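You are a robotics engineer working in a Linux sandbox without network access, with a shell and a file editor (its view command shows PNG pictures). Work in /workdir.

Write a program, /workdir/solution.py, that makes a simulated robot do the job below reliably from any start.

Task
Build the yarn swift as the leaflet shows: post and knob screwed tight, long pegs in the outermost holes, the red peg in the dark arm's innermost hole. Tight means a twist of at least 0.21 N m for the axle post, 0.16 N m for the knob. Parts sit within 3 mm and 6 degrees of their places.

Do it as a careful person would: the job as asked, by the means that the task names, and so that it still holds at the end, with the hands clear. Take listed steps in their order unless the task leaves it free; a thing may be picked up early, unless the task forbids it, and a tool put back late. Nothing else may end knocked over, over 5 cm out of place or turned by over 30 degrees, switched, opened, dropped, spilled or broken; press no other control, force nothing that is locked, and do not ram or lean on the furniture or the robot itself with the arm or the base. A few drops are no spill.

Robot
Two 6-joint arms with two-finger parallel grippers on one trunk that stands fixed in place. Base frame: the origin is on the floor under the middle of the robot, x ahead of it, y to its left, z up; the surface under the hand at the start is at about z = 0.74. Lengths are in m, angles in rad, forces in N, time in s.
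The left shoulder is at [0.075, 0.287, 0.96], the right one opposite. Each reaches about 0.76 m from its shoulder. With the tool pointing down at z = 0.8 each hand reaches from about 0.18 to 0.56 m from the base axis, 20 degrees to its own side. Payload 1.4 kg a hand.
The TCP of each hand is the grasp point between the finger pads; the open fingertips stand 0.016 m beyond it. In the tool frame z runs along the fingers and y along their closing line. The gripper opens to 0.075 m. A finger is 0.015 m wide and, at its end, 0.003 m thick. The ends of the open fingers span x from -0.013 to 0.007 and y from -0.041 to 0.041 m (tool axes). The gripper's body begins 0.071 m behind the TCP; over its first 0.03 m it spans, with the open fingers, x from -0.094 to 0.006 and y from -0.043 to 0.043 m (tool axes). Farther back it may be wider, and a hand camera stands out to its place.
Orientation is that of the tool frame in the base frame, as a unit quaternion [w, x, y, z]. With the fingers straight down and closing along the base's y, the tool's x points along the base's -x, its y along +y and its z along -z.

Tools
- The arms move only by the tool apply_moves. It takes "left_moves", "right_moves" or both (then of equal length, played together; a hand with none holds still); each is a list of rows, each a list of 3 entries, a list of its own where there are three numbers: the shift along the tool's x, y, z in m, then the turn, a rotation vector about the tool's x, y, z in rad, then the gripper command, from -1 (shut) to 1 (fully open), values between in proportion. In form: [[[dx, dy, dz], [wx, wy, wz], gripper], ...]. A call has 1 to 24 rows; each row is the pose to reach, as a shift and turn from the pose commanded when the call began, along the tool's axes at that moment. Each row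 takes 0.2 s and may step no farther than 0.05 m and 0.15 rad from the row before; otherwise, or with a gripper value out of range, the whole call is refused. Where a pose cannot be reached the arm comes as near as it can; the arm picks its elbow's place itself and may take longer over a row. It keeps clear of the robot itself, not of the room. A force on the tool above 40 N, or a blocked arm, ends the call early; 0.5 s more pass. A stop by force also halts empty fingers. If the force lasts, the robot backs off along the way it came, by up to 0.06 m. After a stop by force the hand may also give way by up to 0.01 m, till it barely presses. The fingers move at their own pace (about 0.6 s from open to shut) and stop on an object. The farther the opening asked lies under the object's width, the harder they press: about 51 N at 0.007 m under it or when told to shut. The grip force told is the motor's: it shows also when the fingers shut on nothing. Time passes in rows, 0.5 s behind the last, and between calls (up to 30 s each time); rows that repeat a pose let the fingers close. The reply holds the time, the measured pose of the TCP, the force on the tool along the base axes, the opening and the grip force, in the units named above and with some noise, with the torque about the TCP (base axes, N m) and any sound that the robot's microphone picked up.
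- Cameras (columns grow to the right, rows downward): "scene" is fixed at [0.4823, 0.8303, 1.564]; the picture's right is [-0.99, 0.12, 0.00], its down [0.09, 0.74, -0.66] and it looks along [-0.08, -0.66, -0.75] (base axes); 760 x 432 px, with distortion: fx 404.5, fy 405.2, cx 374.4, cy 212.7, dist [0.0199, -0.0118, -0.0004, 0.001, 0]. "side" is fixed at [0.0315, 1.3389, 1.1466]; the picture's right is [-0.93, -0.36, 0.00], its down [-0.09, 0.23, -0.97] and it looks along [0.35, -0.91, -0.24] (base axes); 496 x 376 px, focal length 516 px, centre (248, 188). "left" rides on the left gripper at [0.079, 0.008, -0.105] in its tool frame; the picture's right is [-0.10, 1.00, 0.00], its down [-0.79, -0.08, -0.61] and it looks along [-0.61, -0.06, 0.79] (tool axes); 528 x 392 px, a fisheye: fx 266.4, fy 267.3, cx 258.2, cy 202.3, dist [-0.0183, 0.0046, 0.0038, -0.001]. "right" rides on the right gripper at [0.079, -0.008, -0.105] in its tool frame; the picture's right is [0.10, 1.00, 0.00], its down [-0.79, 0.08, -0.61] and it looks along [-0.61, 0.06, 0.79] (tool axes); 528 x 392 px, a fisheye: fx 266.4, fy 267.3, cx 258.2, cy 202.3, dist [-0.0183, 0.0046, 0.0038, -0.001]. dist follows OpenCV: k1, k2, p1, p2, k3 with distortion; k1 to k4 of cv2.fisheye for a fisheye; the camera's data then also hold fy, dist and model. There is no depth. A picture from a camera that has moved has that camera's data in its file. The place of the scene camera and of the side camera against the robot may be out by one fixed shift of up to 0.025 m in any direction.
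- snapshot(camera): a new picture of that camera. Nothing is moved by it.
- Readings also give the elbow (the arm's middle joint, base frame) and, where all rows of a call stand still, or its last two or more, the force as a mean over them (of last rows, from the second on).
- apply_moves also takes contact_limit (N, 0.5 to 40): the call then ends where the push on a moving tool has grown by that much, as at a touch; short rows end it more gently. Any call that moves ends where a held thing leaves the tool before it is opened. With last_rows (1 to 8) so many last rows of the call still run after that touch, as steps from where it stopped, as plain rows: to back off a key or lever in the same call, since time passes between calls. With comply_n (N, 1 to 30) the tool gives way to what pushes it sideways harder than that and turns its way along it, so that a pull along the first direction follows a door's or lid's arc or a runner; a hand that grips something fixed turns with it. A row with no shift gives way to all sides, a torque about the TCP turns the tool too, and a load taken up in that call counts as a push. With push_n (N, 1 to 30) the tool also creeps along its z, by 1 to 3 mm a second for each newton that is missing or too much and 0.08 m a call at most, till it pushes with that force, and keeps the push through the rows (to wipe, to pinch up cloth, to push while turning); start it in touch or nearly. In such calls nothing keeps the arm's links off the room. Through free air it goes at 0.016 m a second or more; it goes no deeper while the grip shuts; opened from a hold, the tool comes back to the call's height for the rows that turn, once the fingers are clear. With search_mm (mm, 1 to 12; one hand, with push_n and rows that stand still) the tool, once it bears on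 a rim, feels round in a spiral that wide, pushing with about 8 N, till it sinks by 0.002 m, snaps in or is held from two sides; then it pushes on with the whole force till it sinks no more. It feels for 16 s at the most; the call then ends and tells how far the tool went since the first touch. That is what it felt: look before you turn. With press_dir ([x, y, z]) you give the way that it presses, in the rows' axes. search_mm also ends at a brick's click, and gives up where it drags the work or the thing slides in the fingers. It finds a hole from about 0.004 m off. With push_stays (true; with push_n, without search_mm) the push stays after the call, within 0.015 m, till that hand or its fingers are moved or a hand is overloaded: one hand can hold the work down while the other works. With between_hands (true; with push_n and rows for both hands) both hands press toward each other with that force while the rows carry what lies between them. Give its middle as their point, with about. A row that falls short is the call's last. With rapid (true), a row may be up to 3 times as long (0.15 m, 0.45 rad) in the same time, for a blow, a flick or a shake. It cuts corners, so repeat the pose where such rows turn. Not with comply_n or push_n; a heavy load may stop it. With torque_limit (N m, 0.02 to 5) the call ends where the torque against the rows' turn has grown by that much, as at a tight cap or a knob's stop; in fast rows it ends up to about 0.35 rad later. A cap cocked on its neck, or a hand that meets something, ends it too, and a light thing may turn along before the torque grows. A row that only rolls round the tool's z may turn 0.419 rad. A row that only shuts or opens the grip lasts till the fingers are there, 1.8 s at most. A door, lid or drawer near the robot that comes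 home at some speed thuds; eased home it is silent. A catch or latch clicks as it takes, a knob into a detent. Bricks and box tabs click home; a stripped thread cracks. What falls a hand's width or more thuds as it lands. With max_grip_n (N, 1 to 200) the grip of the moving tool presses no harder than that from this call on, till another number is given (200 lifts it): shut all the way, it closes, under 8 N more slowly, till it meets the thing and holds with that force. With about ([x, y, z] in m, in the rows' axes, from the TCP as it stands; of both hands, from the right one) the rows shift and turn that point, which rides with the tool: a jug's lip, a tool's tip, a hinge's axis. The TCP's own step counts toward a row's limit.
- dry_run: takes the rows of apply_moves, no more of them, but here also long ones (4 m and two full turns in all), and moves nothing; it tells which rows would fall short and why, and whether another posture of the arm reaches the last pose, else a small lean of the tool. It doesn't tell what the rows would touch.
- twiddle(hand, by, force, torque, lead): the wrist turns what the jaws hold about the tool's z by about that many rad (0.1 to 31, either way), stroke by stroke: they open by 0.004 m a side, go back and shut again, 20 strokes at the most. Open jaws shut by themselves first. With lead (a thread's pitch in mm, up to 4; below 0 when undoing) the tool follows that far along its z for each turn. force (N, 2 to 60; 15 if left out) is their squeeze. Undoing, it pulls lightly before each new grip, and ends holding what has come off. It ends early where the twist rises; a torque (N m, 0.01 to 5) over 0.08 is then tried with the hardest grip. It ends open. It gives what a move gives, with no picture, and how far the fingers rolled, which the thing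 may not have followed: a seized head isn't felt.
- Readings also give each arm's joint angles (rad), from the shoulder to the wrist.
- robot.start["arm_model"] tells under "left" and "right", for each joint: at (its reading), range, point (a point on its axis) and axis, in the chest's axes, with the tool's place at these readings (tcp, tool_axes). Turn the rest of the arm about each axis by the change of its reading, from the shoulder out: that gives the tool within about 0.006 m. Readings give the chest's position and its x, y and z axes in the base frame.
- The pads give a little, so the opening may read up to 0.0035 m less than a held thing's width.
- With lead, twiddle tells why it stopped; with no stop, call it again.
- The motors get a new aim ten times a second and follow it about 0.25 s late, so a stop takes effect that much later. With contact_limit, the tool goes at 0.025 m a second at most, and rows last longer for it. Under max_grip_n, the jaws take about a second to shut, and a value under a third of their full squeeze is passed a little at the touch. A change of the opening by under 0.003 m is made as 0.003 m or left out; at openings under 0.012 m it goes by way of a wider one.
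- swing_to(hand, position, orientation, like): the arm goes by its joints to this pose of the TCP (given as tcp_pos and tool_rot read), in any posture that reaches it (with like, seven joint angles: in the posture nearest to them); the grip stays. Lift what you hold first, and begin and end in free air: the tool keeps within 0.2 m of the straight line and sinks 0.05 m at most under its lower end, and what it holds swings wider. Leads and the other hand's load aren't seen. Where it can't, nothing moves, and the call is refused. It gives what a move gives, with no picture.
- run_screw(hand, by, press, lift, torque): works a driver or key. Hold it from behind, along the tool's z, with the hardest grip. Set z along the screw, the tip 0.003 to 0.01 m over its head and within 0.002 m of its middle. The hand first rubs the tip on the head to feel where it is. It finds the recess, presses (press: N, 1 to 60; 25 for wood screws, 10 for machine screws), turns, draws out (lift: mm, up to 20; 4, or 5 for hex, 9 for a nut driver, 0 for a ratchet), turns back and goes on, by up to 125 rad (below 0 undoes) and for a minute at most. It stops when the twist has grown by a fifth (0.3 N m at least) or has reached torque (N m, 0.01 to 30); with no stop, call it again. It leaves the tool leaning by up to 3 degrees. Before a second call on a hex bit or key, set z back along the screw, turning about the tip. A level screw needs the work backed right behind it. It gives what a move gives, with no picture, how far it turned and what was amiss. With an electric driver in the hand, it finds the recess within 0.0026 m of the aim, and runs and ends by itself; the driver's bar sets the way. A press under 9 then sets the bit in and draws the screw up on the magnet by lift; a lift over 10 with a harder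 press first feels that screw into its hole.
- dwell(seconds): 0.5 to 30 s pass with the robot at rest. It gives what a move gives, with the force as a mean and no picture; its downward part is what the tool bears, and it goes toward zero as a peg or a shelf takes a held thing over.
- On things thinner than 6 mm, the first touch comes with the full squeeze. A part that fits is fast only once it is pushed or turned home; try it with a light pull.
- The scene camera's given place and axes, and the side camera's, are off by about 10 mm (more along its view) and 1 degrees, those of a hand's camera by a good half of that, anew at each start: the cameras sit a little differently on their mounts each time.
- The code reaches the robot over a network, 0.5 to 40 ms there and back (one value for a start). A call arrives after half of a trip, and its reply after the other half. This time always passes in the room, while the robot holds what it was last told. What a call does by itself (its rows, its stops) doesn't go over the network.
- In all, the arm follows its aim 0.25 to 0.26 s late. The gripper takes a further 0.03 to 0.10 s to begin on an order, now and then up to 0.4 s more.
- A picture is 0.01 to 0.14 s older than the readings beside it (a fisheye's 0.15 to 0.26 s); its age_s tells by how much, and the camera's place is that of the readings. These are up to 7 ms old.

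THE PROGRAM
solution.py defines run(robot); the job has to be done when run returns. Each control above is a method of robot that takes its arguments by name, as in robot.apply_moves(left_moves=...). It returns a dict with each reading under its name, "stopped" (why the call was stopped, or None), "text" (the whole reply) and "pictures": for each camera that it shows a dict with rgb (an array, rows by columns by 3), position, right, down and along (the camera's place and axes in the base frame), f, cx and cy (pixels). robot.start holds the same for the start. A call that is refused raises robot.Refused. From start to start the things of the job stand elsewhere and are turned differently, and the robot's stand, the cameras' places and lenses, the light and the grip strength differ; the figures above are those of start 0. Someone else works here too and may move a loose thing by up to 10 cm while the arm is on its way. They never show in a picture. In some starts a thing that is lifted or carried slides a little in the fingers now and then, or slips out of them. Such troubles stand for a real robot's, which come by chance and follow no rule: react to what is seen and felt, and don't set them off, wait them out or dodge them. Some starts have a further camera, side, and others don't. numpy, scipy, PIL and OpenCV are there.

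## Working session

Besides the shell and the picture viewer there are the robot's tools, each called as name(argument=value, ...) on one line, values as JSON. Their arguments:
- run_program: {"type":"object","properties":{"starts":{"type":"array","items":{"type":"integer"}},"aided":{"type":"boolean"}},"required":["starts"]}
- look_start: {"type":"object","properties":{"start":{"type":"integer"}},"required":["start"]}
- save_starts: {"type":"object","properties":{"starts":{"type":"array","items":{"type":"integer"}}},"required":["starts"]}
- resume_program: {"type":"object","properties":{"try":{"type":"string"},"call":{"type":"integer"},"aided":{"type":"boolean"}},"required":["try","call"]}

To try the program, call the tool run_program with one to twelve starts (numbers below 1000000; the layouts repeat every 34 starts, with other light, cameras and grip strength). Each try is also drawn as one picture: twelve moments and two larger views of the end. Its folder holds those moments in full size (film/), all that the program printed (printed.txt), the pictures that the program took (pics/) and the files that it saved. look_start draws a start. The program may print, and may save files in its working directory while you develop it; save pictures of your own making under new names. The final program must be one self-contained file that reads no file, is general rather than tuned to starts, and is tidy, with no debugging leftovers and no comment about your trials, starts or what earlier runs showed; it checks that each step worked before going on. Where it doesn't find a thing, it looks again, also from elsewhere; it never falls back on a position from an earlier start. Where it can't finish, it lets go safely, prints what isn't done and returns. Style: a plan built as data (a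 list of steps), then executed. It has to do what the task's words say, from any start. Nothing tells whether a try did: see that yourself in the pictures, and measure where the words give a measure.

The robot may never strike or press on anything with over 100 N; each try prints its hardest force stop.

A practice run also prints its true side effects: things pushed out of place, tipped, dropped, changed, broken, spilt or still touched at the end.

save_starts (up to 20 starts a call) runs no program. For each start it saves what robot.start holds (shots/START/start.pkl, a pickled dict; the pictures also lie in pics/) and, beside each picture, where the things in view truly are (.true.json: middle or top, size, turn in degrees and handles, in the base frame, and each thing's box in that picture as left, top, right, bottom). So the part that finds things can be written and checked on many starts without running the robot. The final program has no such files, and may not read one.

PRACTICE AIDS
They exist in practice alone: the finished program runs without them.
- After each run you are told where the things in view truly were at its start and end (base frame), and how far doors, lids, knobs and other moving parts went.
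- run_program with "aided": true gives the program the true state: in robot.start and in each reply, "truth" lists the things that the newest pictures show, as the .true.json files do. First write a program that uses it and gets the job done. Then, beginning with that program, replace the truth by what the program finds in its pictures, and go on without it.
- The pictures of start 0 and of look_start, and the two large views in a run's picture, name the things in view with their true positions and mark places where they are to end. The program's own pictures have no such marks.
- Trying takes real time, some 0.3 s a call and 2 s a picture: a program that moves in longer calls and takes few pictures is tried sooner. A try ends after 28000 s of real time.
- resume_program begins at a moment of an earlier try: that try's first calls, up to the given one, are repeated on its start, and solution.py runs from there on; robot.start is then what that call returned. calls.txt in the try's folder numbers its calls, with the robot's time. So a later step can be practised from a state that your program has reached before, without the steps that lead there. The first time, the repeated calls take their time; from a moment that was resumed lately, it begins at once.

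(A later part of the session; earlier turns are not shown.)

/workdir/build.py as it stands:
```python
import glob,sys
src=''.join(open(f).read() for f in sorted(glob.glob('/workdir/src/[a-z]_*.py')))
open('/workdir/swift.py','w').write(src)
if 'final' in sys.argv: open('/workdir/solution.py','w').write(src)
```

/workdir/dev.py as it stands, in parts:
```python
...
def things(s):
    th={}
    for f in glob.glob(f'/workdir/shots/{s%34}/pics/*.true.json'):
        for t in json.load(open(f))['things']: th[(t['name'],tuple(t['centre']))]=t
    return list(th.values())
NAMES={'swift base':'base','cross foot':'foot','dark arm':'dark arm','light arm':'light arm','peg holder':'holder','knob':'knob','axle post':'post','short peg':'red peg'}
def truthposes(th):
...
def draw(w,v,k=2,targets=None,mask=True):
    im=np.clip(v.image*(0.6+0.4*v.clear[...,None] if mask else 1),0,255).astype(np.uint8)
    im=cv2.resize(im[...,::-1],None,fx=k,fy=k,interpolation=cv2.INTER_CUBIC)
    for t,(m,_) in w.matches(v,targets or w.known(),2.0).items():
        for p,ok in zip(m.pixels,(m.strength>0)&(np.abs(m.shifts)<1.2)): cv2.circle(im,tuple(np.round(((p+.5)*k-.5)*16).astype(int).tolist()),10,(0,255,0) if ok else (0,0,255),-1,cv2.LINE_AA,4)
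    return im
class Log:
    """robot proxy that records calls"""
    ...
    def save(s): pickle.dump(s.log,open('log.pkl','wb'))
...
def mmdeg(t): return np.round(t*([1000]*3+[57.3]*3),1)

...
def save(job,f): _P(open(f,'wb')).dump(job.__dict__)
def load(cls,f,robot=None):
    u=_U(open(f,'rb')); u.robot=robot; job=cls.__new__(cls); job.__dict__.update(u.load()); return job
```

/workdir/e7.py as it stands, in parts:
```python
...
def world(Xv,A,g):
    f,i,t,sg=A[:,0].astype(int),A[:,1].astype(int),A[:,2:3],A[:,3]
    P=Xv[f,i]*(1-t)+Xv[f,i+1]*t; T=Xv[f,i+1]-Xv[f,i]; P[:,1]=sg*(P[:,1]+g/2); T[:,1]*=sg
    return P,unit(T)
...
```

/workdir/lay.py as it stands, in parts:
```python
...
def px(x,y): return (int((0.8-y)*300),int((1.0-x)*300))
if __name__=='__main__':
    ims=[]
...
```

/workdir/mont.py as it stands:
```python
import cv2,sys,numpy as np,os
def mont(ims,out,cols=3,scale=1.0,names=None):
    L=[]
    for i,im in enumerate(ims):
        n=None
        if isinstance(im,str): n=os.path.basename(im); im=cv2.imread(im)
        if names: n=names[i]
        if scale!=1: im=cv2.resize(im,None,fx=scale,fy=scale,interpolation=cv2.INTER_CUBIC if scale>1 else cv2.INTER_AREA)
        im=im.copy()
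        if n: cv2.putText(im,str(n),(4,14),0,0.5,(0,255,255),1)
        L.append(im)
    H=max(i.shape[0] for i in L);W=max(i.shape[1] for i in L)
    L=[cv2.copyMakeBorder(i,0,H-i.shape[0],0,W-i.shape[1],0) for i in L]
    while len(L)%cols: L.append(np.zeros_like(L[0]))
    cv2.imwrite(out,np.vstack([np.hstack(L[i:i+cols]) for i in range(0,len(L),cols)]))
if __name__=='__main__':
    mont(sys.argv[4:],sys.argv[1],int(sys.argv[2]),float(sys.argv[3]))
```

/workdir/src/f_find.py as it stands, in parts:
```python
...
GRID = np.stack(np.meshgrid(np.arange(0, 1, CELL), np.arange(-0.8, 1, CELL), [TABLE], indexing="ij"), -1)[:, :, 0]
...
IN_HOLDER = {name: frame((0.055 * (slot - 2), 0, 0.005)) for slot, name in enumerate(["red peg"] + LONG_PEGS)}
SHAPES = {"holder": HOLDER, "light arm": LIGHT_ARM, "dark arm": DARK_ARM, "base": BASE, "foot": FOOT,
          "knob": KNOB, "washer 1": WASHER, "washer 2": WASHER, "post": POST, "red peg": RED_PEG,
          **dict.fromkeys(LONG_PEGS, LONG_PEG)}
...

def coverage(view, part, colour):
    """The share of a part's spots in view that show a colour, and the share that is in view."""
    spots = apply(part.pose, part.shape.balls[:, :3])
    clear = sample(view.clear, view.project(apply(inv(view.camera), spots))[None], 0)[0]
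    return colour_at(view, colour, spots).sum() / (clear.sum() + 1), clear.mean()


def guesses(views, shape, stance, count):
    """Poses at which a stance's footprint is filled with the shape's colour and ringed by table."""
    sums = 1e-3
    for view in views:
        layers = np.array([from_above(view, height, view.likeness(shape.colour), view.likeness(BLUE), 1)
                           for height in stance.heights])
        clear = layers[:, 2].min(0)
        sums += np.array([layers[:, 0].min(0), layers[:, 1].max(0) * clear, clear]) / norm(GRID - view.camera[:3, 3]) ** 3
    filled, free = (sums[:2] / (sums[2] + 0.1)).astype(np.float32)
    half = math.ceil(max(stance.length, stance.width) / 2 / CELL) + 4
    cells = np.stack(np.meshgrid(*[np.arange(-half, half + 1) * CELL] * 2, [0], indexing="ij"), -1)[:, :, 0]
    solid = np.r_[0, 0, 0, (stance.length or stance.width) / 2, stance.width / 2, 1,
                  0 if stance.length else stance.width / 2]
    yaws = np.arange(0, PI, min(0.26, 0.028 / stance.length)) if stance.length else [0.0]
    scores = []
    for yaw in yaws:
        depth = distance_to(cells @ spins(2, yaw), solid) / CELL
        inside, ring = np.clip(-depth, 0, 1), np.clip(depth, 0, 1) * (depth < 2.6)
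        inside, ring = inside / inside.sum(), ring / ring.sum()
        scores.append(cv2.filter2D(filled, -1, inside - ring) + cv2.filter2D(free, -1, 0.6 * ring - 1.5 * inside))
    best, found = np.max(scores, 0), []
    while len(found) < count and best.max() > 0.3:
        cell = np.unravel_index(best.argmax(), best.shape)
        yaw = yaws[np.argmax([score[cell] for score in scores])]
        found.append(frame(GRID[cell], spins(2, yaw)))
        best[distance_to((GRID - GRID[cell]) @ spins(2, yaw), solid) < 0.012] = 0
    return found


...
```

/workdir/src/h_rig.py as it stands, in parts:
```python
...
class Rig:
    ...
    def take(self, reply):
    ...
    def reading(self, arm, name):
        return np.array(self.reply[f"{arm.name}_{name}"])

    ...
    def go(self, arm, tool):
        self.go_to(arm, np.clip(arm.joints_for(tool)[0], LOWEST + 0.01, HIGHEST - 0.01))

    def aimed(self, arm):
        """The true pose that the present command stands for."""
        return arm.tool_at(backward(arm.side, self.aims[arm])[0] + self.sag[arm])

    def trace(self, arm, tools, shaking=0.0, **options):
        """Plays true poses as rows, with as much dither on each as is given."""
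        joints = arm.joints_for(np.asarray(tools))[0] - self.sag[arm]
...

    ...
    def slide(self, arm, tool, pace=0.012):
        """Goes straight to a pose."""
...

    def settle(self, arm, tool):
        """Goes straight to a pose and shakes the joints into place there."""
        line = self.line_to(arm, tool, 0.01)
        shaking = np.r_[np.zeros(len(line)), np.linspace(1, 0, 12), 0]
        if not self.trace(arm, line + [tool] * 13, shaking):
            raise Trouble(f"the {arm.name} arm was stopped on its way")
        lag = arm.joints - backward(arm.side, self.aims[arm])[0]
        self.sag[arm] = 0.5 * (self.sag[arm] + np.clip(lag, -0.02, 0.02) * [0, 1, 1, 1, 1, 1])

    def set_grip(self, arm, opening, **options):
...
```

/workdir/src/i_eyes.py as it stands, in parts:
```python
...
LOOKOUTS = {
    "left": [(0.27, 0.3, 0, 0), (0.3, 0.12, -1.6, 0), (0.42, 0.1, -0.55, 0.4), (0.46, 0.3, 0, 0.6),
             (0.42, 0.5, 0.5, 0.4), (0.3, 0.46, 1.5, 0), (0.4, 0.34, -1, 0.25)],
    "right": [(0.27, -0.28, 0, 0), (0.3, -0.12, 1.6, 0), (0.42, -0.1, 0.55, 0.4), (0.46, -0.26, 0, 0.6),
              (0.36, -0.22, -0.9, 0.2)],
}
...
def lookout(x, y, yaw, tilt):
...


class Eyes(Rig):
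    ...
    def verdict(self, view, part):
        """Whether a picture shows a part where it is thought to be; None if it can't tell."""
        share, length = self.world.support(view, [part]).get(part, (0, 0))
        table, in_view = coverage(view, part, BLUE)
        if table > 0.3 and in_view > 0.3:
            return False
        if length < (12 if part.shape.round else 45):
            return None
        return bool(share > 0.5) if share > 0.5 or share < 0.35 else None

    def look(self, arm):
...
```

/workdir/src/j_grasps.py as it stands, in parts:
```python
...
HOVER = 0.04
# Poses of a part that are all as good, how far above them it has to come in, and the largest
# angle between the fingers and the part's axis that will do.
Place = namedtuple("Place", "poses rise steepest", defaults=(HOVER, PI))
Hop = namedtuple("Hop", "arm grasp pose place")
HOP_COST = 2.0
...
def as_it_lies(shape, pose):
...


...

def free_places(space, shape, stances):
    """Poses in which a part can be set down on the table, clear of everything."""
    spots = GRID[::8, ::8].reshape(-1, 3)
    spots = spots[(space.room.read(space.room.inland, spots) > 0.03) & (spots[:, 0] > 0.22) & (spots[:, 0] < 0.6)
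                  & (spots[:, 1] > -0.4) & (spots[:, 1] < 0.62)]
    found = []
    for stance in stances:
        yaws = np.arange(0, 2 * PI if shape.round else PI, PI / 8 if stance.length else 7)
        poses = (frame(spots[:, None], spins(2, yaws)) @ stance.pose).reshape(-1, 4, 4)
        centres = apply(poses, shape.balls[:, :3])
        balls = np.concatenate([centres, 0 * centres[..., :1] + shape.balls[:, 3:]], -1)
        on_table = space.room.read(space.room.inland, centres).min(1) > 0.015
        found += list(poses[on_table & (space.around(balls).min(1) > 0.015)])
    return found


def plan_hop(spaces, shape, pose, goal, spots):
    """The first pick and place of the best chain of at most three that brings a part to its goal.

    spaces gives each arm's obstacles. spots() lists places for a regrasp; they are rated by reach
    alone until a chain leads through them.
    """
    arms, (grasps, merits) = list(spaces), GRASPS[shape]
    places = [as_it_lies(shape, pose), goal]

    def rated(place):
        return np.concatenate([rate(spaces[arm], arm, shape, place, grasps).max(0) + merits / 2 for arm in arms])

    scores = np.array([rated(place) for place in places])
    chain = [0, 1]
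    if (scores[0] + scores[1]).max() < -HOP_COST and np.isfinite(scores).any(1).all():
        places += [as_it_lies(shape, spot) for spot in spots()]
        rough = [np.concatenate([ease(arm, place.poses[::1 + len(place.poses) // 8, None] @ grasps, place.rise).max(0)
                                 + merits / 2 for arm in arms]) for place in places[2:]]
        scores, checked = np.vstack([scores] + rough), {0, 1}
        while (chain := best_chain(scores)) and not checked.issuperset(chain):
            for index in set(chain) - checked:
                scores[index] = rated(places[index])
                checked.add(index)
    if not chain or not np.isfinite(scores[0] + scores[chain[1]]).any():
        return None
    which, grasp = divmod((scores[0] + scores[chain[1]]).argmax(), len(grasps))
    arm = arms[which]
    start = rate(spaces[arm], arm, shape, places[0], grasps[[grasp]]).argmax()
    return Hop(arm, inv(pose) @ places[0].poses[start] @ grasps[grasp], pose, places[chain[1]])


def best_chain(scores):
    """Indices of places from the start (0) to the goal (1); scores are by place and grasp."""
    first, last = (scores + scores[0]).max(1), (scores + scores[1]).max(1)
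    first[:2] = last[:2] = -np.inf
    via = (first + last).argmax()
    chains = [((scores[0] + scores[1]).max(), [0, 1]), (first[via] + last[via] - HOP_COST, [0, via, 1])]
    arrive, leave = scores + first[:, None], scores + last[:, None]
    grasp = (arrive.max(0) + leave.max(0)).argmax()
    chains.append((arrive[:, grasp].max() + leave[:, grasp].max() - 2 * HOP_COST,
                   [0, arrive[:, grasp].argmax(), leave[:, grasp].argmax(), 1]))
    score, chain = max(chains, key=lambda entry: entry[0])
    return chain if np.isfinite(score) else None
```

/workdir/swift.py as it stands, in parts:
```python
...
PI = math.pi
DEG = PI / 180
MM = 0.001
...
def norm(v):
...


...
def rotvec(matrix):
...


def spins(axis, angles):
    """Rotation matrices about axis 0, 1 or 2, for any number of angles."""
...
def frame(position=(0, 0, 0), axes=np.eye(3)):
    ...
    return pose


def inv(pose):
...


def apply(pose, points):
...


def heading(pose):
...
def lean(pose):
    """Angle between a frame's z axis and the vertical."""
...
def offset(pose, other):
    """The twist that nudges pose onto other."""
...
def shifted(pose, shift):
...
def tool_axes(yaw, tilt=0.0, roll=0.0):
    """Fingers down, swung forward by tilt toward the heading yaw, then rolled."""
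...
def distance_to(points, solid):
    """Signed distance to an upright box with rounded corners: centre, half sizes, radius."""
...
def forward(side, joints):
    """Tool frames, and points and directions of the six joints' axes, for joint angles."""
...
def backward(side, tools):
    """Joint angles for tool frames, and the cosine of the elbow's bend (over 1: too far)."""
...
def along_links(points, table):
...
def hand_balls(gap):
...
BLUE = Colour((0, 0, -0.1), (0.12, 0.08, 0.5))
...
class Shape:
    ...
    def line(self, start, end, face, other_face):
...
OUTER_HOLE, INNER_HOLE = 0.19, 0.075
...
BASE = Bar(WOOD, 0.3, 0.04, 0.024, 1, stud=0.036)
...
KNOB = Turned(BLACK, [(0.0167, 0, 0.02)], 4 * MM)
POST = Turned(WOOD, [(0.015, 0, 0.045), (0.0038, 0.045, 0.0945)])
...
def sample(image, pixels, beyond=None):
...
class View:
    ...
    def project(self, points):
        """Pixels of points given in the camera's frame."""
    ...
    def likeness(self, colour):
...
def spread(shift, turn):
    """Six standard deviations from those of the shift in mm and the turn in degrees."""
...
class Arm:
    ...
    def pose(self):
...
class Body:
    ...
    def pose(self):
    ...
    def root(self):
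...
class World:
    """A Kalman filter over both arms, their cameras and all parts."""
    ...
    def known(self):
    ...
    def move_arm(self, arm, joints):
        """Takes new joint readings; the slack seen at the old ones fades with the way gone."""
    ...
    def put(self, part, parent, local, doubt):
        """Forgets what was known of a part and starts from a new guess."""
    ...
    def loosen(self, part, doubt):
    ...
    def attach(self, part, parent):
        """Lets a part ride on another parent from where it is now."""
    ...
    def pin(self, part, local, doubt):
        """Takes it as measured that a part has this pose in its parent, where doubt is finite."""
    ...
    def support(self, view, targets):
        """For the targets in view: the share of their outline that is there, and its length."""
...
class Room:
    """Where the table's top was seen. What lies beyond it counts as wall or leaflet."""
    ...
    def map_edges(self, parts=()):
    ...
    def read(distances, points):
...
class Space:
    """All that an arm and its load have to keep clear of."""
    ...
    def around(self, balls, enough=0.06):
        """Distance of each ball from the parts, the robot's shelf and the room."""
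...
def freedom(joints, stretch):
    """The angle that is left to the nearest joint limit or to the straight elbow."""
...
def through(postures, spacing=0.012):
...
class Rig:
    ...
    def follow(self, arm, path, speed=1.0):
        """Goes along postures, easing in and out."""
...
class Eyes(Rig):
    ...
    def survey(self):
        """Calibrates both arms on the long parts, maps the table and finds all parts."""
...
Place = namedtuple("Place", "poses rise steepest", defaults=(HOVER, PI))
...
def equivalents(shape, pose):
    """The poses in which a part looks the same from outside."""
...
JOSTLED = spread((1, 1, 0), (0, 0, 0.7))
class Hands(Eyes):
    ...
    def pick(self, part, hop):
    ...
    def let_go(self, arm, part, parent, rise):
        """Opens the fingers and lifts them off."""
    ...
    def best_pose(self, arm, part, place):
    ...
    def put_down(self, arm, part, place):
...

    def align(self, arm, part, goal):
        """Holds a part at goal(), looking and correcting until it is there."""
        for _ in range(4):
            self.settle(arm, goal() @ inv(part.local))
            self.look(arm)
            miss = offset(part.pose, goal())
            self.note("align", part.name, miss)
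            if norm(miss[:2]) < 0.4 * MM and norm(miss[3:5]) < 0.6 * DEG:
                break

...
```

```bash
cd /workdir && python3 - <<'E'
p='src/f_find.py'; s=open(p).read()
old=s[s.index("def coverage("):s.index("def guesses(")]
s=s.replace(old,'''def coverage(view, part, colour):
    """The share of a part's spots in view that show a colour, and the share that is in view."""
    spots = apply(inv(view.camera) @ part.pose, part.shape.balls[:, :3])
    pixels, sizes = view.project(spots)[None], part.shape.balls[:, 3]
    weights = sample(view.clear, pixels, 0)[0] * (sizes == sizes.max())
    return (sample(view.likeness(colour), pixels)[0] @ weights / (weights.sum() + 0.5),
            weights.sum() / (sizes == sizes.max()).sum())


''')
open(p,'w').write(s)
p='src/i_eyes.py'; s=open(p).read()
s=s.replace('''        if table > 0.3 and in_view > 0.3:
            return False
        if length < (12 if part.shape.round else 45):
            return None
        return bool(share > 0.5) if share > 0.5 or share < 0.35 else None
''','''        if length < (14 if part.shape.round else 45):
            return None
        if share < 0.35 or table > 0.3 and in_view > 0.3 and share < 0.6:
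            return False
        return True if share > 0.5 else None
''')
open(p,'w').write(s)

p='src/j_grasps.py'; s=open(p).read()
s=s.replace("def plan_hop(spaces, shape, pose, goal, spots):","def plan_hop(spaces, shape, pose, goal, spots, direct=True):")
s=s.replace('''    chain = [0, 1]
    if (scores[0] + scores[1]).max() < -HOP_COST and np.isfinite(scores).any(1).all():
        places += [as_it_lies(shape, spot) for spot in spots()]
''','''    if not np.isfinite(scores).any(1).all():
        return None
    chain = [0, 1]
    if not direct or (scores[0] + scores[1]).max() < -HOP_COST:
        places += spots()
''')
s=s.replace("best_chain(scores))","best_chain(scores, direct))").replace("    if not chain or not np.isfinite(scores[0] + scores[chain[1]]).any():","    if not chain:")
s=s.replace("def best_chain(scores):","def best_chain(scores, direct):").replace("max(chains, key=lambda entry: entry[0])","max(chains[not direct:], key=lambda entry: entry[0])")
s=s.replace('''Place = namedtuple("Place", "poses rise steepest", defaults=(HOVER, PI))''','''Place = namedtuple("Place", "poses rise steepest seat", defaults=(HOVER, PI, None))''')
s=s.replace('''# Poses of a part that are all as good, how far above them it has to come in, and the largest
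# angle between the fingers and the part's axis that will do.''','''# Poses of a part that are all as good, how far above them it has to come in, the largest angle
# between the fingers and the part's axis that will do, and the seat if it isn't the table.''')
old=s[s.index("def free_places("):s.index("def plan_hop(")]
s=s.replace(old,'''def balls_at(shape, poses):
    centres = apply(poses, shape.balls[:, :3])
    return np.concatenate([centres, 0 * centres[..., :1] + shape.balls[:, 3:]], -1)


def free_poses(space, shape):
    """Poses in which a part can be set down on the table, clear of everything."""
    spots = GRID[44:124:8, 80:290:8].reshape(-1, 3)
    found = []
    for stance in shape.stances:
        yaws = np.arange(0, 2 * PI if shape.round else PI, PI / 8 if stance.length else 7)
        poses = (frame(spots[:, None], spins(2, yaws)) @ stance.pose).reshape(-1, 4, 4)
        balls = balls_at(shape, poses)
        on_table = space.room.read(space.room.inland, balls).min(1) > 0.02
        found.append(poses[on_table][space.around(balls[on_table]).min(1) > 0.02])
    return np.concatenate(found)


''')
open(p,'w').write(s)
E
cat > src/k_site.py <<'E'


# ---------------------------------------------------------------- the swift, and where to build it

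QUARTER_TURN = spins(2, PI / 2)
# A part's pose in the part that bears it, and how far above that the two first meet.
Seat = namedtuple("Seat", "parent local depth")
SEATS = {
    "foot": Seat("base", frame(axes=QUARTER_TURN), 0.024),
    "post": Seat("base", frame(0.024 * Z), 0.012),
    "washer 1": Seat("post", frame(0.045 * Z), 0.0495),
    "dark arm": Seat("post", frame(0.053 * Z), 0.0415),
    "light arm": Seat("dark arm", frame(axes=QUARTER_TURN), 0.0315),
    "washer 2": Seat("post", frame(0.073 * Z), 0.0215),
    "knob": Seat("post", frame(0.081 * Z), 0.0135),
}


def hole(arm, x):
    return Seat(arm, frame((x, 0, 0.003)), 0.017)


def in_swift(name):
    """A part's pose in the base's frame when the swift is built."""
    return frame() if name == "base" else in_swift(SEATS[name].parent) @ SEATS[name].local


def hinders(name, poses, sites):
    """Whether a loose part lies where parts that go in before it will be."""
    order = ["base", *SEATS]
    earlier = [other for other in order[:order.index(name)] if not SHAPES[other].round]
    if name != "base":
        earlier = set(earlier + ["foot"]) - {name}
    shape, gap = SHAPES[name], np.inf
    for other in earlier:
        local = apply(inv(sites @ in_swift(other)) @ poses, shape.balls[:, :3])
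        column = SHAPES[other].bounds + [0, 0, 0, 0, 0, 1, 0]
        room_for_hand = 0.025 if shape.round and other.endswith("arm") else 0
        gap = np.minimum(gap, (distance_to(local, column) - shape.balls[:, 3]).min(-1) - room_for_hand)
    return gap


def from_shoulder(points, side):
    return norm(points[..., :2] - [0.06, 0.3 * side])


def choose_site(world, room):
    """A pose for the base where both hands can work and few parts have to be moved first."""
    base, fixed = world.parts["base"], [world.parts[name] for name in ["holder", *IN_HOLDER]]
    sites = frame(GRID[62:98:3, 160:240:3].reshape(-1, 1, 3), spins(2, np.arange(12) * PI / 12))
    sites = np.concatenate([base.pose[None], sites.reshape(-1, 4, 4)])
    space = Space(room, [(part.shape, part.pose) for part in fixed if part.root is fixed[0]])
    rotor = np.concatenate([balls_at(SHAPES[name], sites @ in_swift(name)) for name in ("dark arm", "light arm")], 1)
    feet = np.concatenate([balls_at(SHAPES[name], sites @ in_swift(name)) for name in ("base", "foot")], 1)
    holes = apply(sites, OUTER_HOLE * np.array([X, Y, -X, -Y]))

    def shortfall(values, wanted, scale):
        return (np.maximum(0, wanted - values) / scale) ** 2

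    cost = 0.8 * (np.arange(len(sites)) > 0)
    cost += shortfall(np.minimum(space.around(rotor).min(1), space.around(feet).min(1)), 0.045, 0.014)
    cost += shortfall(room.read(room.inland, feet).min(1), 0.02, 0.006)
    cost += shortfall(-np.abs(from_shoulder(sites[:, :3, 3], 1) - 0.335), -0.035, 0.02)
    cost += np.minimum(shortfall(-from_shoulder(holes, -1), -0.5, 0.1),
                       1 + shortfall(-np.abs(from_shoulder(holes, 1) - 0.35), -0.13, 0.04)).sum(1)
    cost += shortfall(-from_shoulder(holes, -1).min(1), -0.42, 0.05)
    for name in SEATS:
        gap = hinders(name, world.parts[name].pose, sites)
        cost += np.clip((0.025 - gap) / 0.01, 0, 1) * (0.8 if SHAPES[name].round else 1.5)
    return sites[cost.argmin()]
E
git mv 2>/dev/null; mv src/k_hands.py src/l_hands.py; python3 build.py
cat > t7.py <<'E'
from dev import *
from lay import px
def fake(s):
    """a world built from the truth"""
    w=World(SHAPES); TP=truthposes(things(s)); room=Room(); x,y=GRID[...,0],GRID[...,1]
    for n,T in TP.items(): w.put(w.parts[n],None,T,spread(1,1))
    for n in IN_HOLDER: w.attach(w.parts[n],w.parts['holder'])
    room.table=(x>0.19)&(x<0.9)&(y>-.5)&(y<.8)
    for t in things(s):
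        if t['name']=='leaflet': room.table&=distance_to(apply(inv(frame(t['centre'],spins(2,np.radians(t['yaw'])))),GRID),np.array([0,0,0,.21,.097,1,0]))>0; room.table&=~((x>t['centre'][0])&(abs(y-t['centre'][1])<.2))
    room.map_edges(w.known())
    for a in w.arms.values(): w.move_arm(a,backward(a.side,lookout(*LOOKOUTS[a.name][0]))[0])
    return w,room
def paint(im,shape,T,col,fill=True):
    P=cv2.convexHull(np.array([px(*p[:2]) for p in apply(T,shape.edges[:,0])])); cv2.fillPoly(im,[P],col) if fill else cv2.polylines(im,[P],True,col)
COL={'base':(0,0,255),'foot':(0,160,255),'dark arm':(20,40,90),'light arm':(120,200,220),'holder':(0,150,0),'post':(255,0,255),'knob':(0,0,0),'washer 1':(255,160,0),'washer 2':(255,160,0)}
def plot(w,room,site,tag):
    im=np.full((300,420,3),200,np.uint8)
    for p in GRID[room.inland>0]: cv2.circle(im,px(*p[:2]),1,(255,255,255),-1)
    cv2.line(im,px(.16,.45),px(.16,-.45),(0,0,0),1)
    for n,c in COL.items(): paint(im,SHAPES[n],w.parts[n].pose,c)
    for n in ('base','foot','dark arm','light arm'): paint(im,SHAPES[n],site@in_swift(n),COL[n],False)
    cv2.putText(im,tag,(5,20),0,.5,(0,0,0),1); return im
if __name__=='__main__':
    ims=[]
    for s in range(34):
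        w,room=fake(s); t=time.time(); site=choose_site(w,room)
        ims.append(plot(w,room,site,f'{s} '+','.join(n for n in SEATS if hinders(n,w.parts[n].pose,site)<.015)))
    print(time.time()-t); mont(ims,'v/a.png',6,.75)
E
python3 t7.py
```

```text
0.48111581802368164
```

View /workdir/v/a.png

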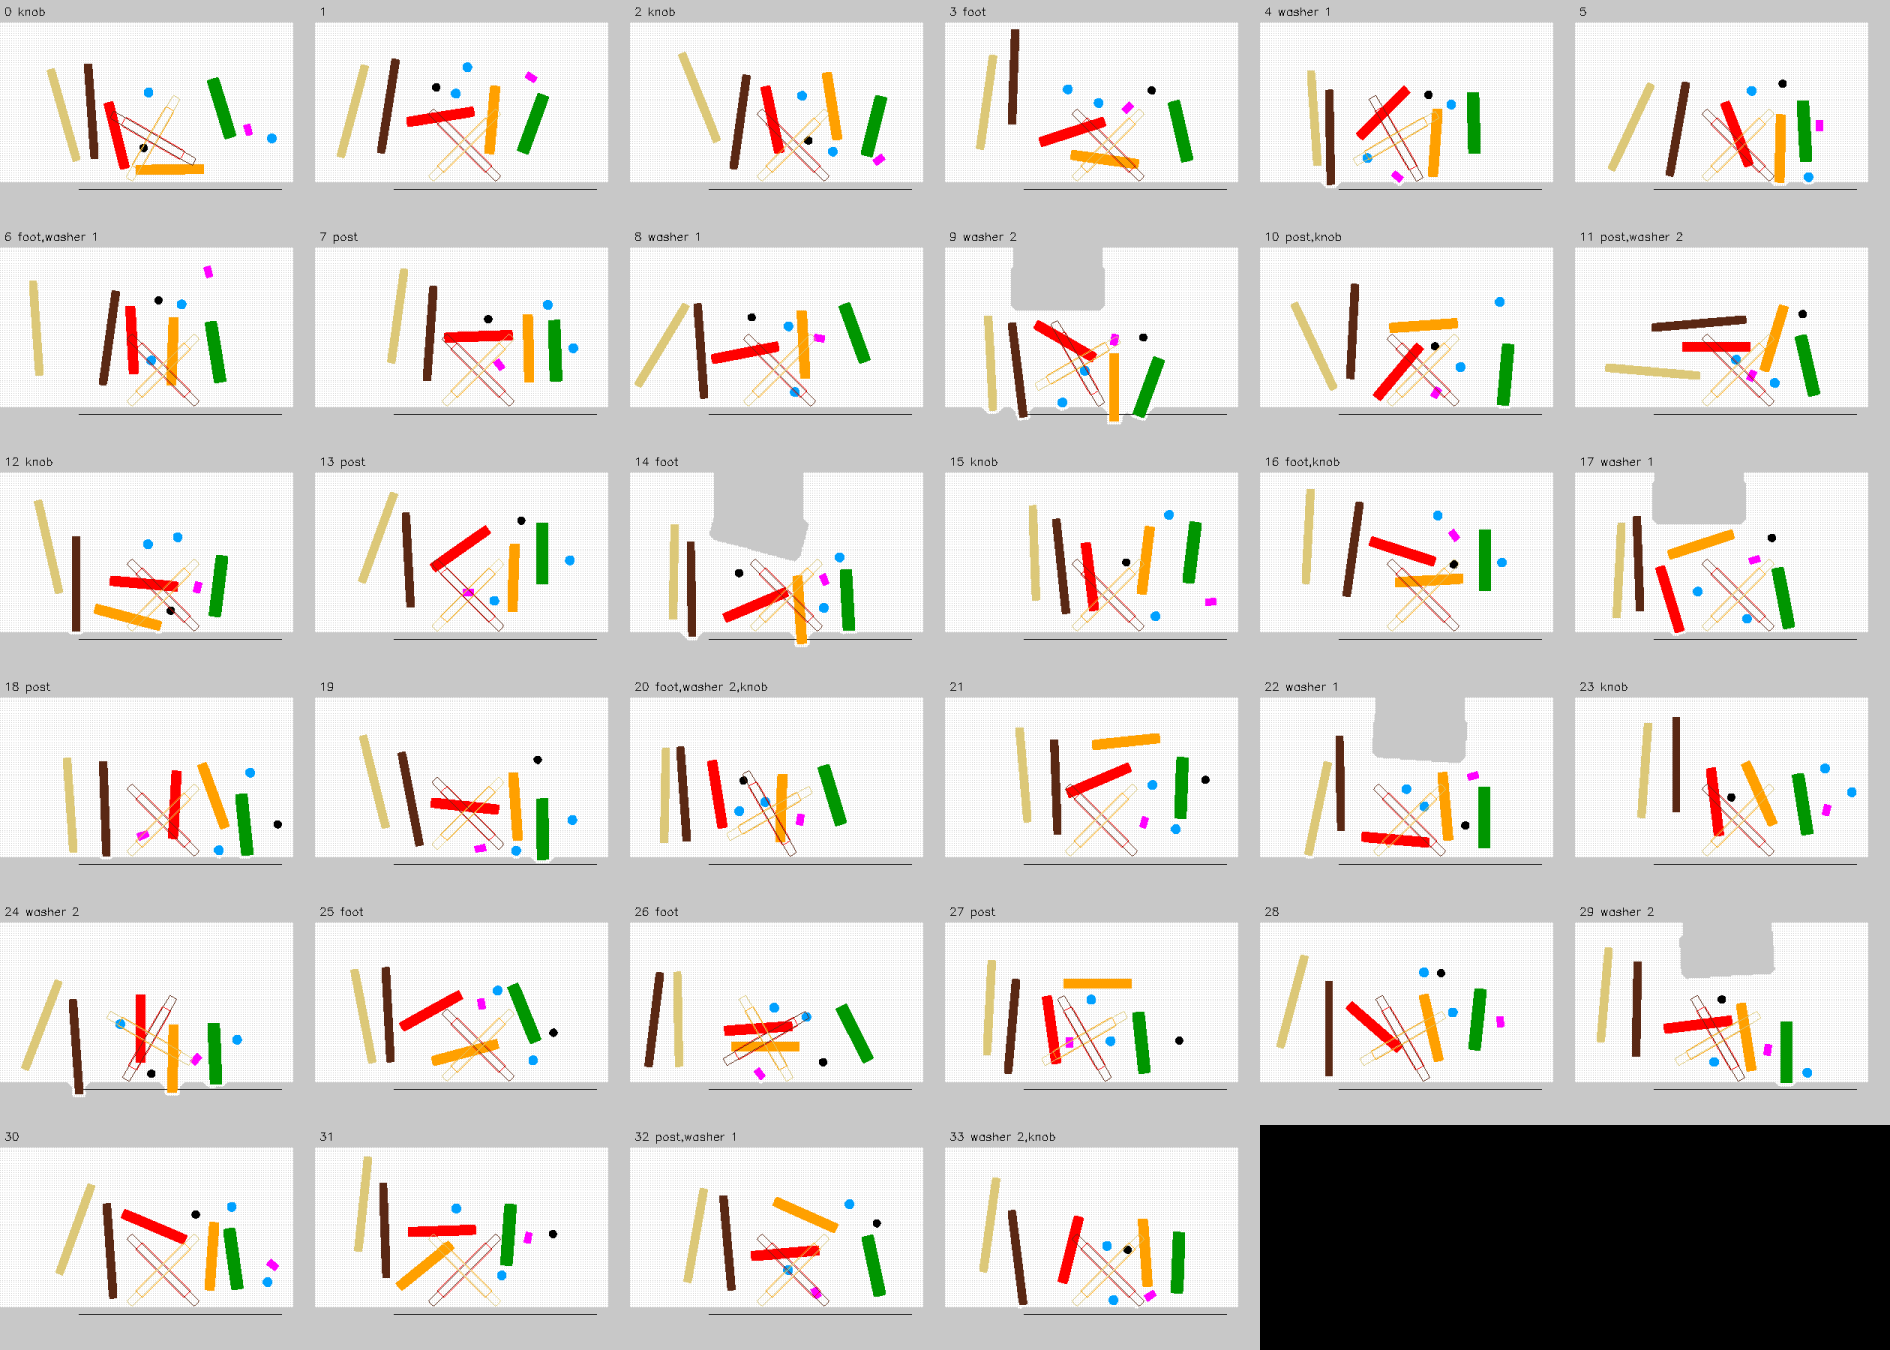

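```bash
cd /workdir && python3 - <<'E'
p='src/h_rig.py'; s=open(p).read()
s=s.replace('''        lag = arm.joints - backward(arm.side, self.aims[arm])[0]
        self.sag[arm] = 0.5 * (self.sag[arm] + np.clip(lag, -0.02, 0.02) * [0, 1, 1, 1, 1, 1])
''','''        lag = np.clip(arm.joints - backward(arm.side, self.aims[arm])[0], -0.03, 0.03)
        change = lag - self.sag[arm]
        self.sag[arm] = self.sag[arm] + change * np.where(np.abs(change) > 0.005, 0.9, 0.5)
''')
open(p,'w').write(s)
p='src/l_hands.py'; s=open(p).read()
s=s[:s.index("    def align(")]+'''    def place_at(self, part, seat):
        pose = self.parts[seat.parent].pose @ seat.local
        steepest = 0 if part.shape in (POST, KNOB) else PI
        return Place(equivalents(part.shape, pose), seat.depth + 0.02, steepest, seat)

    def align(self, arm, part, goal):
        """Holds a part at goal(), looking and correcting until it is there."""
        for _ in range(3):
            self.settle(arm, goal() @ inv(part.local))
            self.look(arm)
            miss = offset(part.pose, goal())
            self.note("align", part.name, miss)
            if norm(miss[:2]) < 0.6 * MM and norm(miss[3:]) < 0.7 * DEG:
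                break

    def lower(self, arm, part, goal, enough):
        """Lowers a held part toward a pose, feeling round where it catches. Tells the height left."""
        def height():
            return part.pose[2, 3] - goal[2, 3]

        radii = [0.002, 0.003, 0.004]
        while height() > enough:
            before = height()
            tool = shifted(goal, max(before - 0.011, -0.006) * Z) @ inv(part.local)
            self.slide(arm, tool, 0.001)
            self.note("lower", offset(goal, part.pose))
            while before - height() < 0.002 and height() > enough:
                if not radii:
                    return height()
                tool = shifted(goal, (height() - 0.008) * Z) @ inv(part.local)
                circle = spins(2, np.arange(22) * PI / 3.3)[..., 0] * radii.pop(0)
                self.trace(arm, [*shifted(tool, circle), tool])
                self.note("wiggle", offset(goal, part.pose))
        return height()

    def insert(self, arm, part, seat, enough=1.2 * MM):
        """Brings a held part over its seat and lowers it. Tells the pose that it has in its parent."""
        parent, place = self.parts[seat.parent], self.place_at(part, seat)
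        local = inv(parent.pose) @ self.best_pose(arm, part, place)

        def above(height):
            return shifted(parent.pose @ local, height * Z)

        self.go(arm, above(place.rise + 0.005) @ inv(part.local))
        self.look(arm)
        self.settle(arm, above(place.rise - 0.003) @ inv(part.local))
        self.align(arm, part, lambda: above(seat.depth + 0.006))
        left = self.lower(arm, part, above(0), enough)
        self.world.loosen(parent.root, JOSTLED)
        return local, left

    def note(self, *what):
        pass
'''
open(p,'w').write(s)
E
cat > src/m_builder.py <<'E'


# ---------------------------------------------------------------- the steps

class Builder(Hands):
    site = None

    def plan(self, part, goal, direct=True):
        space = Space(self.room, self.space(self.arms[0], [part]).things)

        def spots():
            poses = free_poses(space, part.shape)
            return [as_it_lies(part.shape, pose) for pose in poses[hinders(part.name, poses, self.site) > 0.025]]

        return plan_hop(dict.fromkeys(self.arms, space), part.shape, part.pose, goal, spots, direct)

    def goal_for(self, part):
        if part.name == "base":
            return as_it_lies(BASE, self.site)
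        seat = SEATS[part.name]
        if self.parts[seat.parent].root is self.parts["base"] and self.parts["foot"].parent:
            return self.place_at(part, seat)
        return self.place_at(part, seat)._replace(poses=equivalents(part.shape, self.site @ in_swift(part.name)))

    def bring(self, part):
        for _ in range(5):
            goal = self.goal_for(part)
            hop = self.plan(part, goal)
            self.note("hop", part.name, hop.arm.name, hop.grasp[:3, 3], lean(hop.grasp), hop.place.poses[0][:3, 3])
            self.pick(part, hop)
            if hop.place is goal:
                return hop.arm
            self.put_down(hop.arm, part, hop.place)

    def clear_site(self):
        for name in SEATS:
            part = self.parts[name]
            if part.parent is None and hinders(name, part.pose, self.site) < 0.012:
                hop = self.plan(part, self.goal_for(part), direct=False)
                self.note("aside", part.name, hop.arm.name, hop.place.poses[0][:3, 3])
                self.pick(part, hop)
                self.put_down(hop.arm, part, hop.place)
E
python3 build.py
cat > x.py <<'E'
from dev import *
class Job(Builder):
    def note(s,*w): print(f'[{s.robot.n}]',*[mmdeg(x) if isinstance(x,np.ndarray) and x.shape==(6,) else x for x in w],flush=True)
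    def look(s,arm):
        v=super().look(arm); cv2.imwrite(f'k{s.robot.n:03d}.jpg',draw(s.world,v,2)); return v
    def follow_up(s,v,root):
        s.note('ASTRAY',root.name,s.world.support(v,[root]).values(),coverage(v,root,BLUE)); super().follow_up(v,root); s.note('   ->',None if root.state is None else root.pose[:3,3])
    def mark(s,name): save(s,name+'.pkl'); print('MARK',name,'call',s.robot.n)
    def show(s,arm,part,goal,tag=''):
        s.note(tag,offset(goal,part.pose),'aim',offset(arm.pose,s.aimed(arm)),'F',s.reading(arm,'contact_force'),'M',s.reading(arm,'moment'),'gap',round(arm.gap,4),s.reply['stopped'] or '')
    def fit_in(s,name):
        part=s.parts[name]; seat=SEATS[name]; a=s.bring(part); local,left=s.insert(a,part,seat); s.note('left',left)
        s.let_go(a,part,s.parts[seat.parent],seat.depth+.02); s.world.loosen(part,spread(2,2)); s.look(a); s.note('seat',name,offset(local,part.local)); s.world.pin(part,local,spread(.2,.2))
def resume(robot,f,n):
    L=Log(robot); j=load(Job,'/workdir/runs/'+f+'.pkl',L); L.n=n; j.take(robot.start); return L,j
E
cat > solution.py <<'E'
import sys; sys.path.insert(0,'/workdir')
from x import *
def run(robot):
    L=Log(robot); j=Job(L)
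    try:
        j.survey(); base,post=j.parts['base'],j.parts['post']
        j.site=choose_site(j.world,j.room); print(j.site[:3,3],heading(j.site)); j.clear_site()
        a=j.bring(base); j.put_down(a,base,j.goal_for(base)); j.site=base.pose; j.mark('base')
        j.fit_in('foot'); j.mark('foot')
        a=j.bring(post); j.mark('held'); local,left=j.insert(a,post,SEATS['post']); j.mark('post'); print(left,j.reply['text'])
    finally: L.save()
E
```

```text
(no output)
```

run_program(starts=[0], aided=true)

```text
start 0: the program crashed; ended at 259 s after 131 calls; force stops 0; side effects: none; picture: runs/013_start0/film.png
truly, at the start (base frame, m): swift base middle [0.398, 0.281, 0.758], turned -166.0 degrees; cross foot middle [0.247, 0.044, 0.752], turned 91.0 degrees; glide washer middle [0.589, 0.14, 0.744], turned 98.0 degrees; glide washer middle [0.385, -0.408, 0.744], turned 55.0 degrees; dark arm middle [0.505, 0.394, 0.75], turned 4.0 degrees; light arm middle [0.489, 0.517, 0.75], turned 16.0 degrees; long peg middle [0.466, -0.202, 0.803], turned -73.0 degrees; long peg middle [0.519, -0.185, 0.803], turned -73.0 degrees; long peg middle [0.571, -0.169, 0.803], turned -73.0 degrees; long peg middle [0.624, -0.153, 0.803], turned -73.0 degrees; short peg middle [0.414, -0.218, 0.779], turned -73.0 degrees; axle post middle [0.399, -0.309, 0.755], turned -166.0 degrees; knob middle [0.343, 0.161, 0.75], turned 155.0 degrees; peg holder middle [0.519, -0.185, 0.751], turned -73.0 degrees
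truly, at the end (base frame, m): swift base middle [0.381, 0.13, 0.758], turned 134.0 degrees; cross foot middle [0.382, 0.13, 0.752], turned 45.0 degrees; glide washer middle [0.589, 0.14, 0.744], turned 98.0 degrees; glide washer middle [0.385, -0.408, 0.744], turned 55.0 degrees; dark arm middle [0.505, 0.394, 0.75], turned 4.0 degrees; light arm middle [0.489, 0.517, 0.75], turned 16.0 degrees; long peg middle [0.466, -0.202, 0.803], turned -73.0 degrees; long peg middle [0.519, -0.185, 0.803], turned -73.0 degrees; long peg middle [0.571, -0.169, 0.803], turned -73.0 degrees; long peg middle [0.624, -0.153, 0.803], turned -73.0 degrees; short peg middle [0.414, -0.218, 0.779], turned -73.0 degrees; axle post middle [0.257, -0.081, 0.787], turned 37.0 degrees; knob middle [0.261, 0.517, 0.75], turned 170.0 degrees; peg holder middle [0.519, -0.185, 0.751], turned -73.0 degrees
[0.385 0.135 0.74 ] 2.356194490192345
[29] aside knob left [0.26 0.52 0.74]
[46] hop base left [-0.004  0.     0.019] 3.141592627780225 [0.385 0.135 0.74 ]
MARK base call 63
[63] hop foot left [-0.056  0.     0.019] 3.141592653589793 [0.384 0.134 0.74 ]
[78] align foot [ 0.8 -1.1  0.2 -0.2 -0.3 -0.1]
[80] align foot [-0.7  0.4  0.4  0.2  0.1  0. ]
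[82] align foot [ 1.1 -0.7  0.8  0.1 -0.2 -0.2]
[83] lower [ 0.7 -1.  20.4 -0.3 -0.   0.2]
[84] lower [ 0.8 -1.  12.5 -0.4 -0.1  0.2]
[85] lower [ 1.4 -0.1  4.7 -0.2 -0.4  0.2]
[86] lower [ 2.6  0.1  0.4 -0.1 -0.6  0.2]
[86] left 0.0004378797442413651
[89] seat foot [ 0.1  1.2  0.8 -0.1  0.1  0. ]
MARK foot call 89
[89] hop post right [-0.005  0.     0.03 ] 2.09439510239319 [ 0.349 -0.221  0.755]
[108] hop post left [-0.004 -0.     0.031] 2.356194490192335 [ 0.26 -0.08  0.74]
[127] hop post left [ 0.    -0.     0.033] 3.1415925194793424 [0.384 0.133 0.764]
Traceback (most recent call last):
  File "solution.py", line 10, in run
    a=j.bring(post); j.mark('held'); local,left=j.insert(a,post,SEATS['post']); j.mark('post'); print(left,j.reply['text'])
  File "/workdir/swift.py", line 1727, in bring
    self.pick(part, hop)
    ~~~~~~~~~^^^^^^^^^^^
  File "/workdir/swift.py", line 1598, in pick
    self.arrive(arm, shifted(part.pose @ hop.grasp, 0.02 * Z))
    ~~~~~~~~~~~^^^^^^^^^^^^^^^^^^^^^^^^^^^^^^^^^^^^^^^^^^^^^^^
  File "/workdir/swift.py", line 1585, in arrive
    self.slide(arm, tool, 0.008)
    ~~~~~~~~~~^^^^^^^^^^^^^^^^^^
  File "/workdir/swift.py", line 1220, in slide
    raise Trouble(f"the {arm.name} arm was stopped on its way")
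swift.Trouble: the left arm was stopped on its way
```

```bash
cd /workdir && cat > lg.py <<'E'
from dev import *
L=pickle.load(open('runs/'+sys.argv[1]+'/log.pkl','rb'))
for i in map(int,sys.argv[2:]):
    n,k,e=L[i]; print(i,n,{a:(len(b) if isinstance(b,list) else b) for a,b in k.items()},e.get('stopped'))
    print('\n'.join(l for l in e.get('text',str(e)).split('\n') if not l.startswith(('chest','left_tool','right_tool','left_elbow','right_elbow'))))
E
python3 lg.py 013_start0 -1; tail -3 runs/013_start0/calls.txt; python3 - <<'E'
from dev import *
L=pickle.load(open('runs/013_start0/log.pkl','rb'))
j=None
E
```

```text
-1 apply_moves {'left_moves': 7} None
time_s: 258.8
left_tcp_pos: [0.2472, -0.0901, 0.8059]
left_contact_force: [-0.6, -0.5, -0.2]
left_moment: [-0.01, -0.01, 0.0]
left_finger_gap: 0.0497
left_gripper_force: 0.1
left_joint angles: [1.189, 0.819, 0.0, 1.365, 0.913, 1.534, -0.906]
left hand out of reach, approached as far as the arm can: row 6 (row 6: the arm would meet the robot's body; short by 0.008 m and 0.0 rad)
right_tcp_pos: [0.2652, -0.2875, 1.0005]
right_contact_force: [0.0, -0.3, -0.7]
right_moment: [0.01, 0.0, -0.02]
right_finger_gap: 0.0497
right_gripper_force: 0.1
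right_joint angles: [0.061, -0.014, 0.0, 1.773, 1.461, 1.599, 0.105]
left joints allow a turn about the tool's z of: [0.0, -3.142]
129 256.8 s apply_moves
130 256.8 s snapshot
131 258.8 s apply_moves
```

View /workdir/runs/013_start0/film.png

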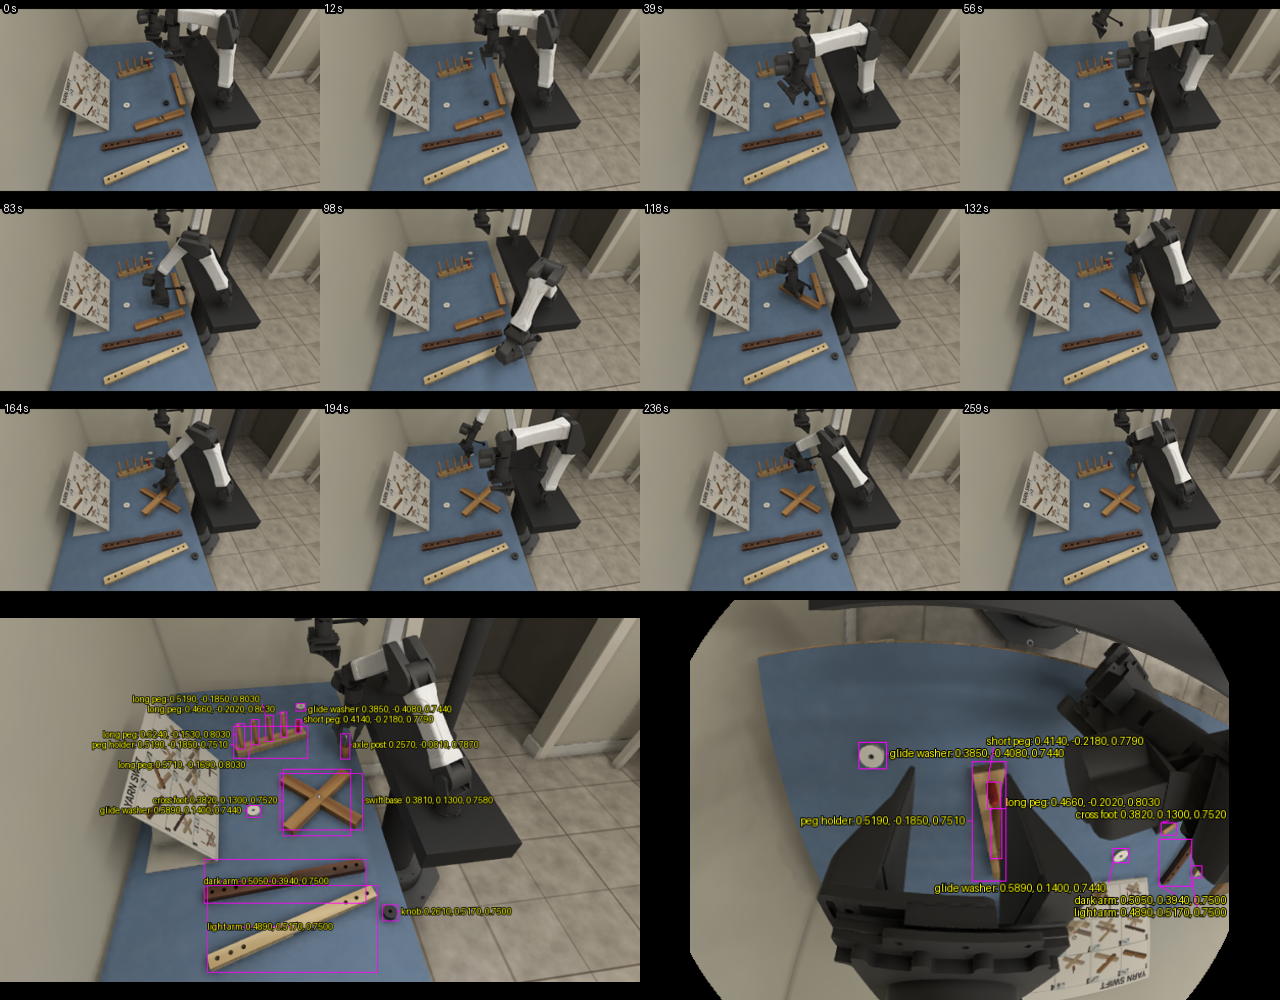

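```bash
cd /workdir && cat > solution.py <<'E'
import sys; sys.path.insert(0,'/workdir')
from x import *
def run(robot):
    j=Rig(robot); rng=np.random.default_rng(0); out=[]; a=j.arms[0]
    j.follow(j.arms[1],through([j.arms[1].joints,backward(-1,frame((.3,-.4,1),tool_axes(0)))[0]]))
    while len(out)<260:
        T=frame((rng.uniform(.17,.33),rng.uniform(-.1,.65),rng.uniform(.76,.9)),tool_axes(rng.uniform(-PI,PI),rng.uniform(-.7,.9)))
        q,st=backward(1,T); U=shifted(T,[.03,0,.09])
        if freedom(q,st)<.03 or freedom(*backward(1,U))<.03: continue
        tools,pts,_=forward(1,q); hb=hand_balls(.05); B=np.r_[apply(tools,hb[:,:3]),along_links(pts,LINK_BALLS)][:-4]; R=np.r_[hb[:,3],[r for _,_,r in LINK_BALLS]][:-4]
        d=distance_to(B,SHELF)-R
        if not -.015<d.min()<.035: continue
        qs=[a.joints+(backward(1,U)[0]-a.joints)*s for s in (.25,.5,.75,1)]
        rows=[[s[:3,3].tolist(),rotvec(s).tolist(),.33] for s in inv(j.aims[a])@np.array(list(forward(1,np.array(qs))[0])+[T])]
        try: t=robot.dry_run(left_moves=rows)['text']
        except robot.Refused as e: t='REF '+str(e)
        out.append((q,d,t))
    pickle.dump(out,open('probe.pkl','wb')); print(*[o[2] for o in out[:4]],sep='\n')
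E
```

```text
(no output)
```

run_program(starts=[0], aided=true)

```text
start 0: the program ran to its end; ended at 7 s after 261 calls; force stops 0; side effects: none; picture: runs/014_start0/film.png
truly, at the start (base frame, m): swift base middle [0.398, 0.281, 0.758], turned -166.0 degrees; cross foot middle [0.247, 0.044, 0.752], turned 91.0 degrees; glide washer middle [0.589, 0.14, 0.744], turned 98.0 degrees; glide washer middle [0.385, -0.408, 0.744], turned 55.0 degrees; dark arm middle [0.505, 0.394, 0.75], turned 4.0 degrees; light arm middle [0.489, 0.517, 0.75], turned 16.0 degrees; long peg middle [0.466, -0.202, 0.803], turned -73.0 degrees; long peg middle [0.519, -0.185, 0.803], turned -73.0 degrees; long peg middle [0.571, -0.169, 0.803], turned -73.0 degrees; long peg middle [0.624, -0.153, 0.803], turned -73.0 degrees; short peg middle [0.414, -0.218, 0.779], turned -73.0 degrees; axle post middle [0.399, -0.309, 0.755], turned -166.0 degrees; knob middle [0.343, 0.161, 0.75], turned 155.0 degrees; peg holder middle [0.519, -0.185, 0.751], turned -73.0 degrees
truly, at the end (base frame, m): swift base middle [0.398, 0.281, 0.758], turned -166.0 degrees; cross foot middle [0.247, 0.044, 0.752], turned 91.0 degrees; glide washer middle [0.589, 0.14, 0.744], turned 98.0 degrees; glide washer middle [0.385, -0.408, 0.744], turned 55.0 degrees; dark arm middle [0.505, 0.394, 0.75], turned 4.0 degrees; light arm middle [0.489, 0.517, 0.75], turned 16.0 degrees; long peg middle [0.466, -0.202, 0.803], turned -73.0 degrees; long peg middle [0.519, -0.185, 0.803], turned -73.0 degrees; long peg middle [0.571, -0.169, 0.803], turned -73.0 degrees; long peg middle [0.624, -0.153, 0.803], turned -73.0 degrees; short peg middle [0.414, -0.218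, 0.779], turned -73.0 degrees; axle post middle [0.399, -0.309, 0.755], turned -166.0 degrees; knob middle [0.343, 0.161, 0.75], turned 155.0 degrees; peg holder middle [0.519, -0.185, 0.751], turned -73.0 degrees
every row is in reach
every row is in reach
every row is in reach
every row is in reach
```

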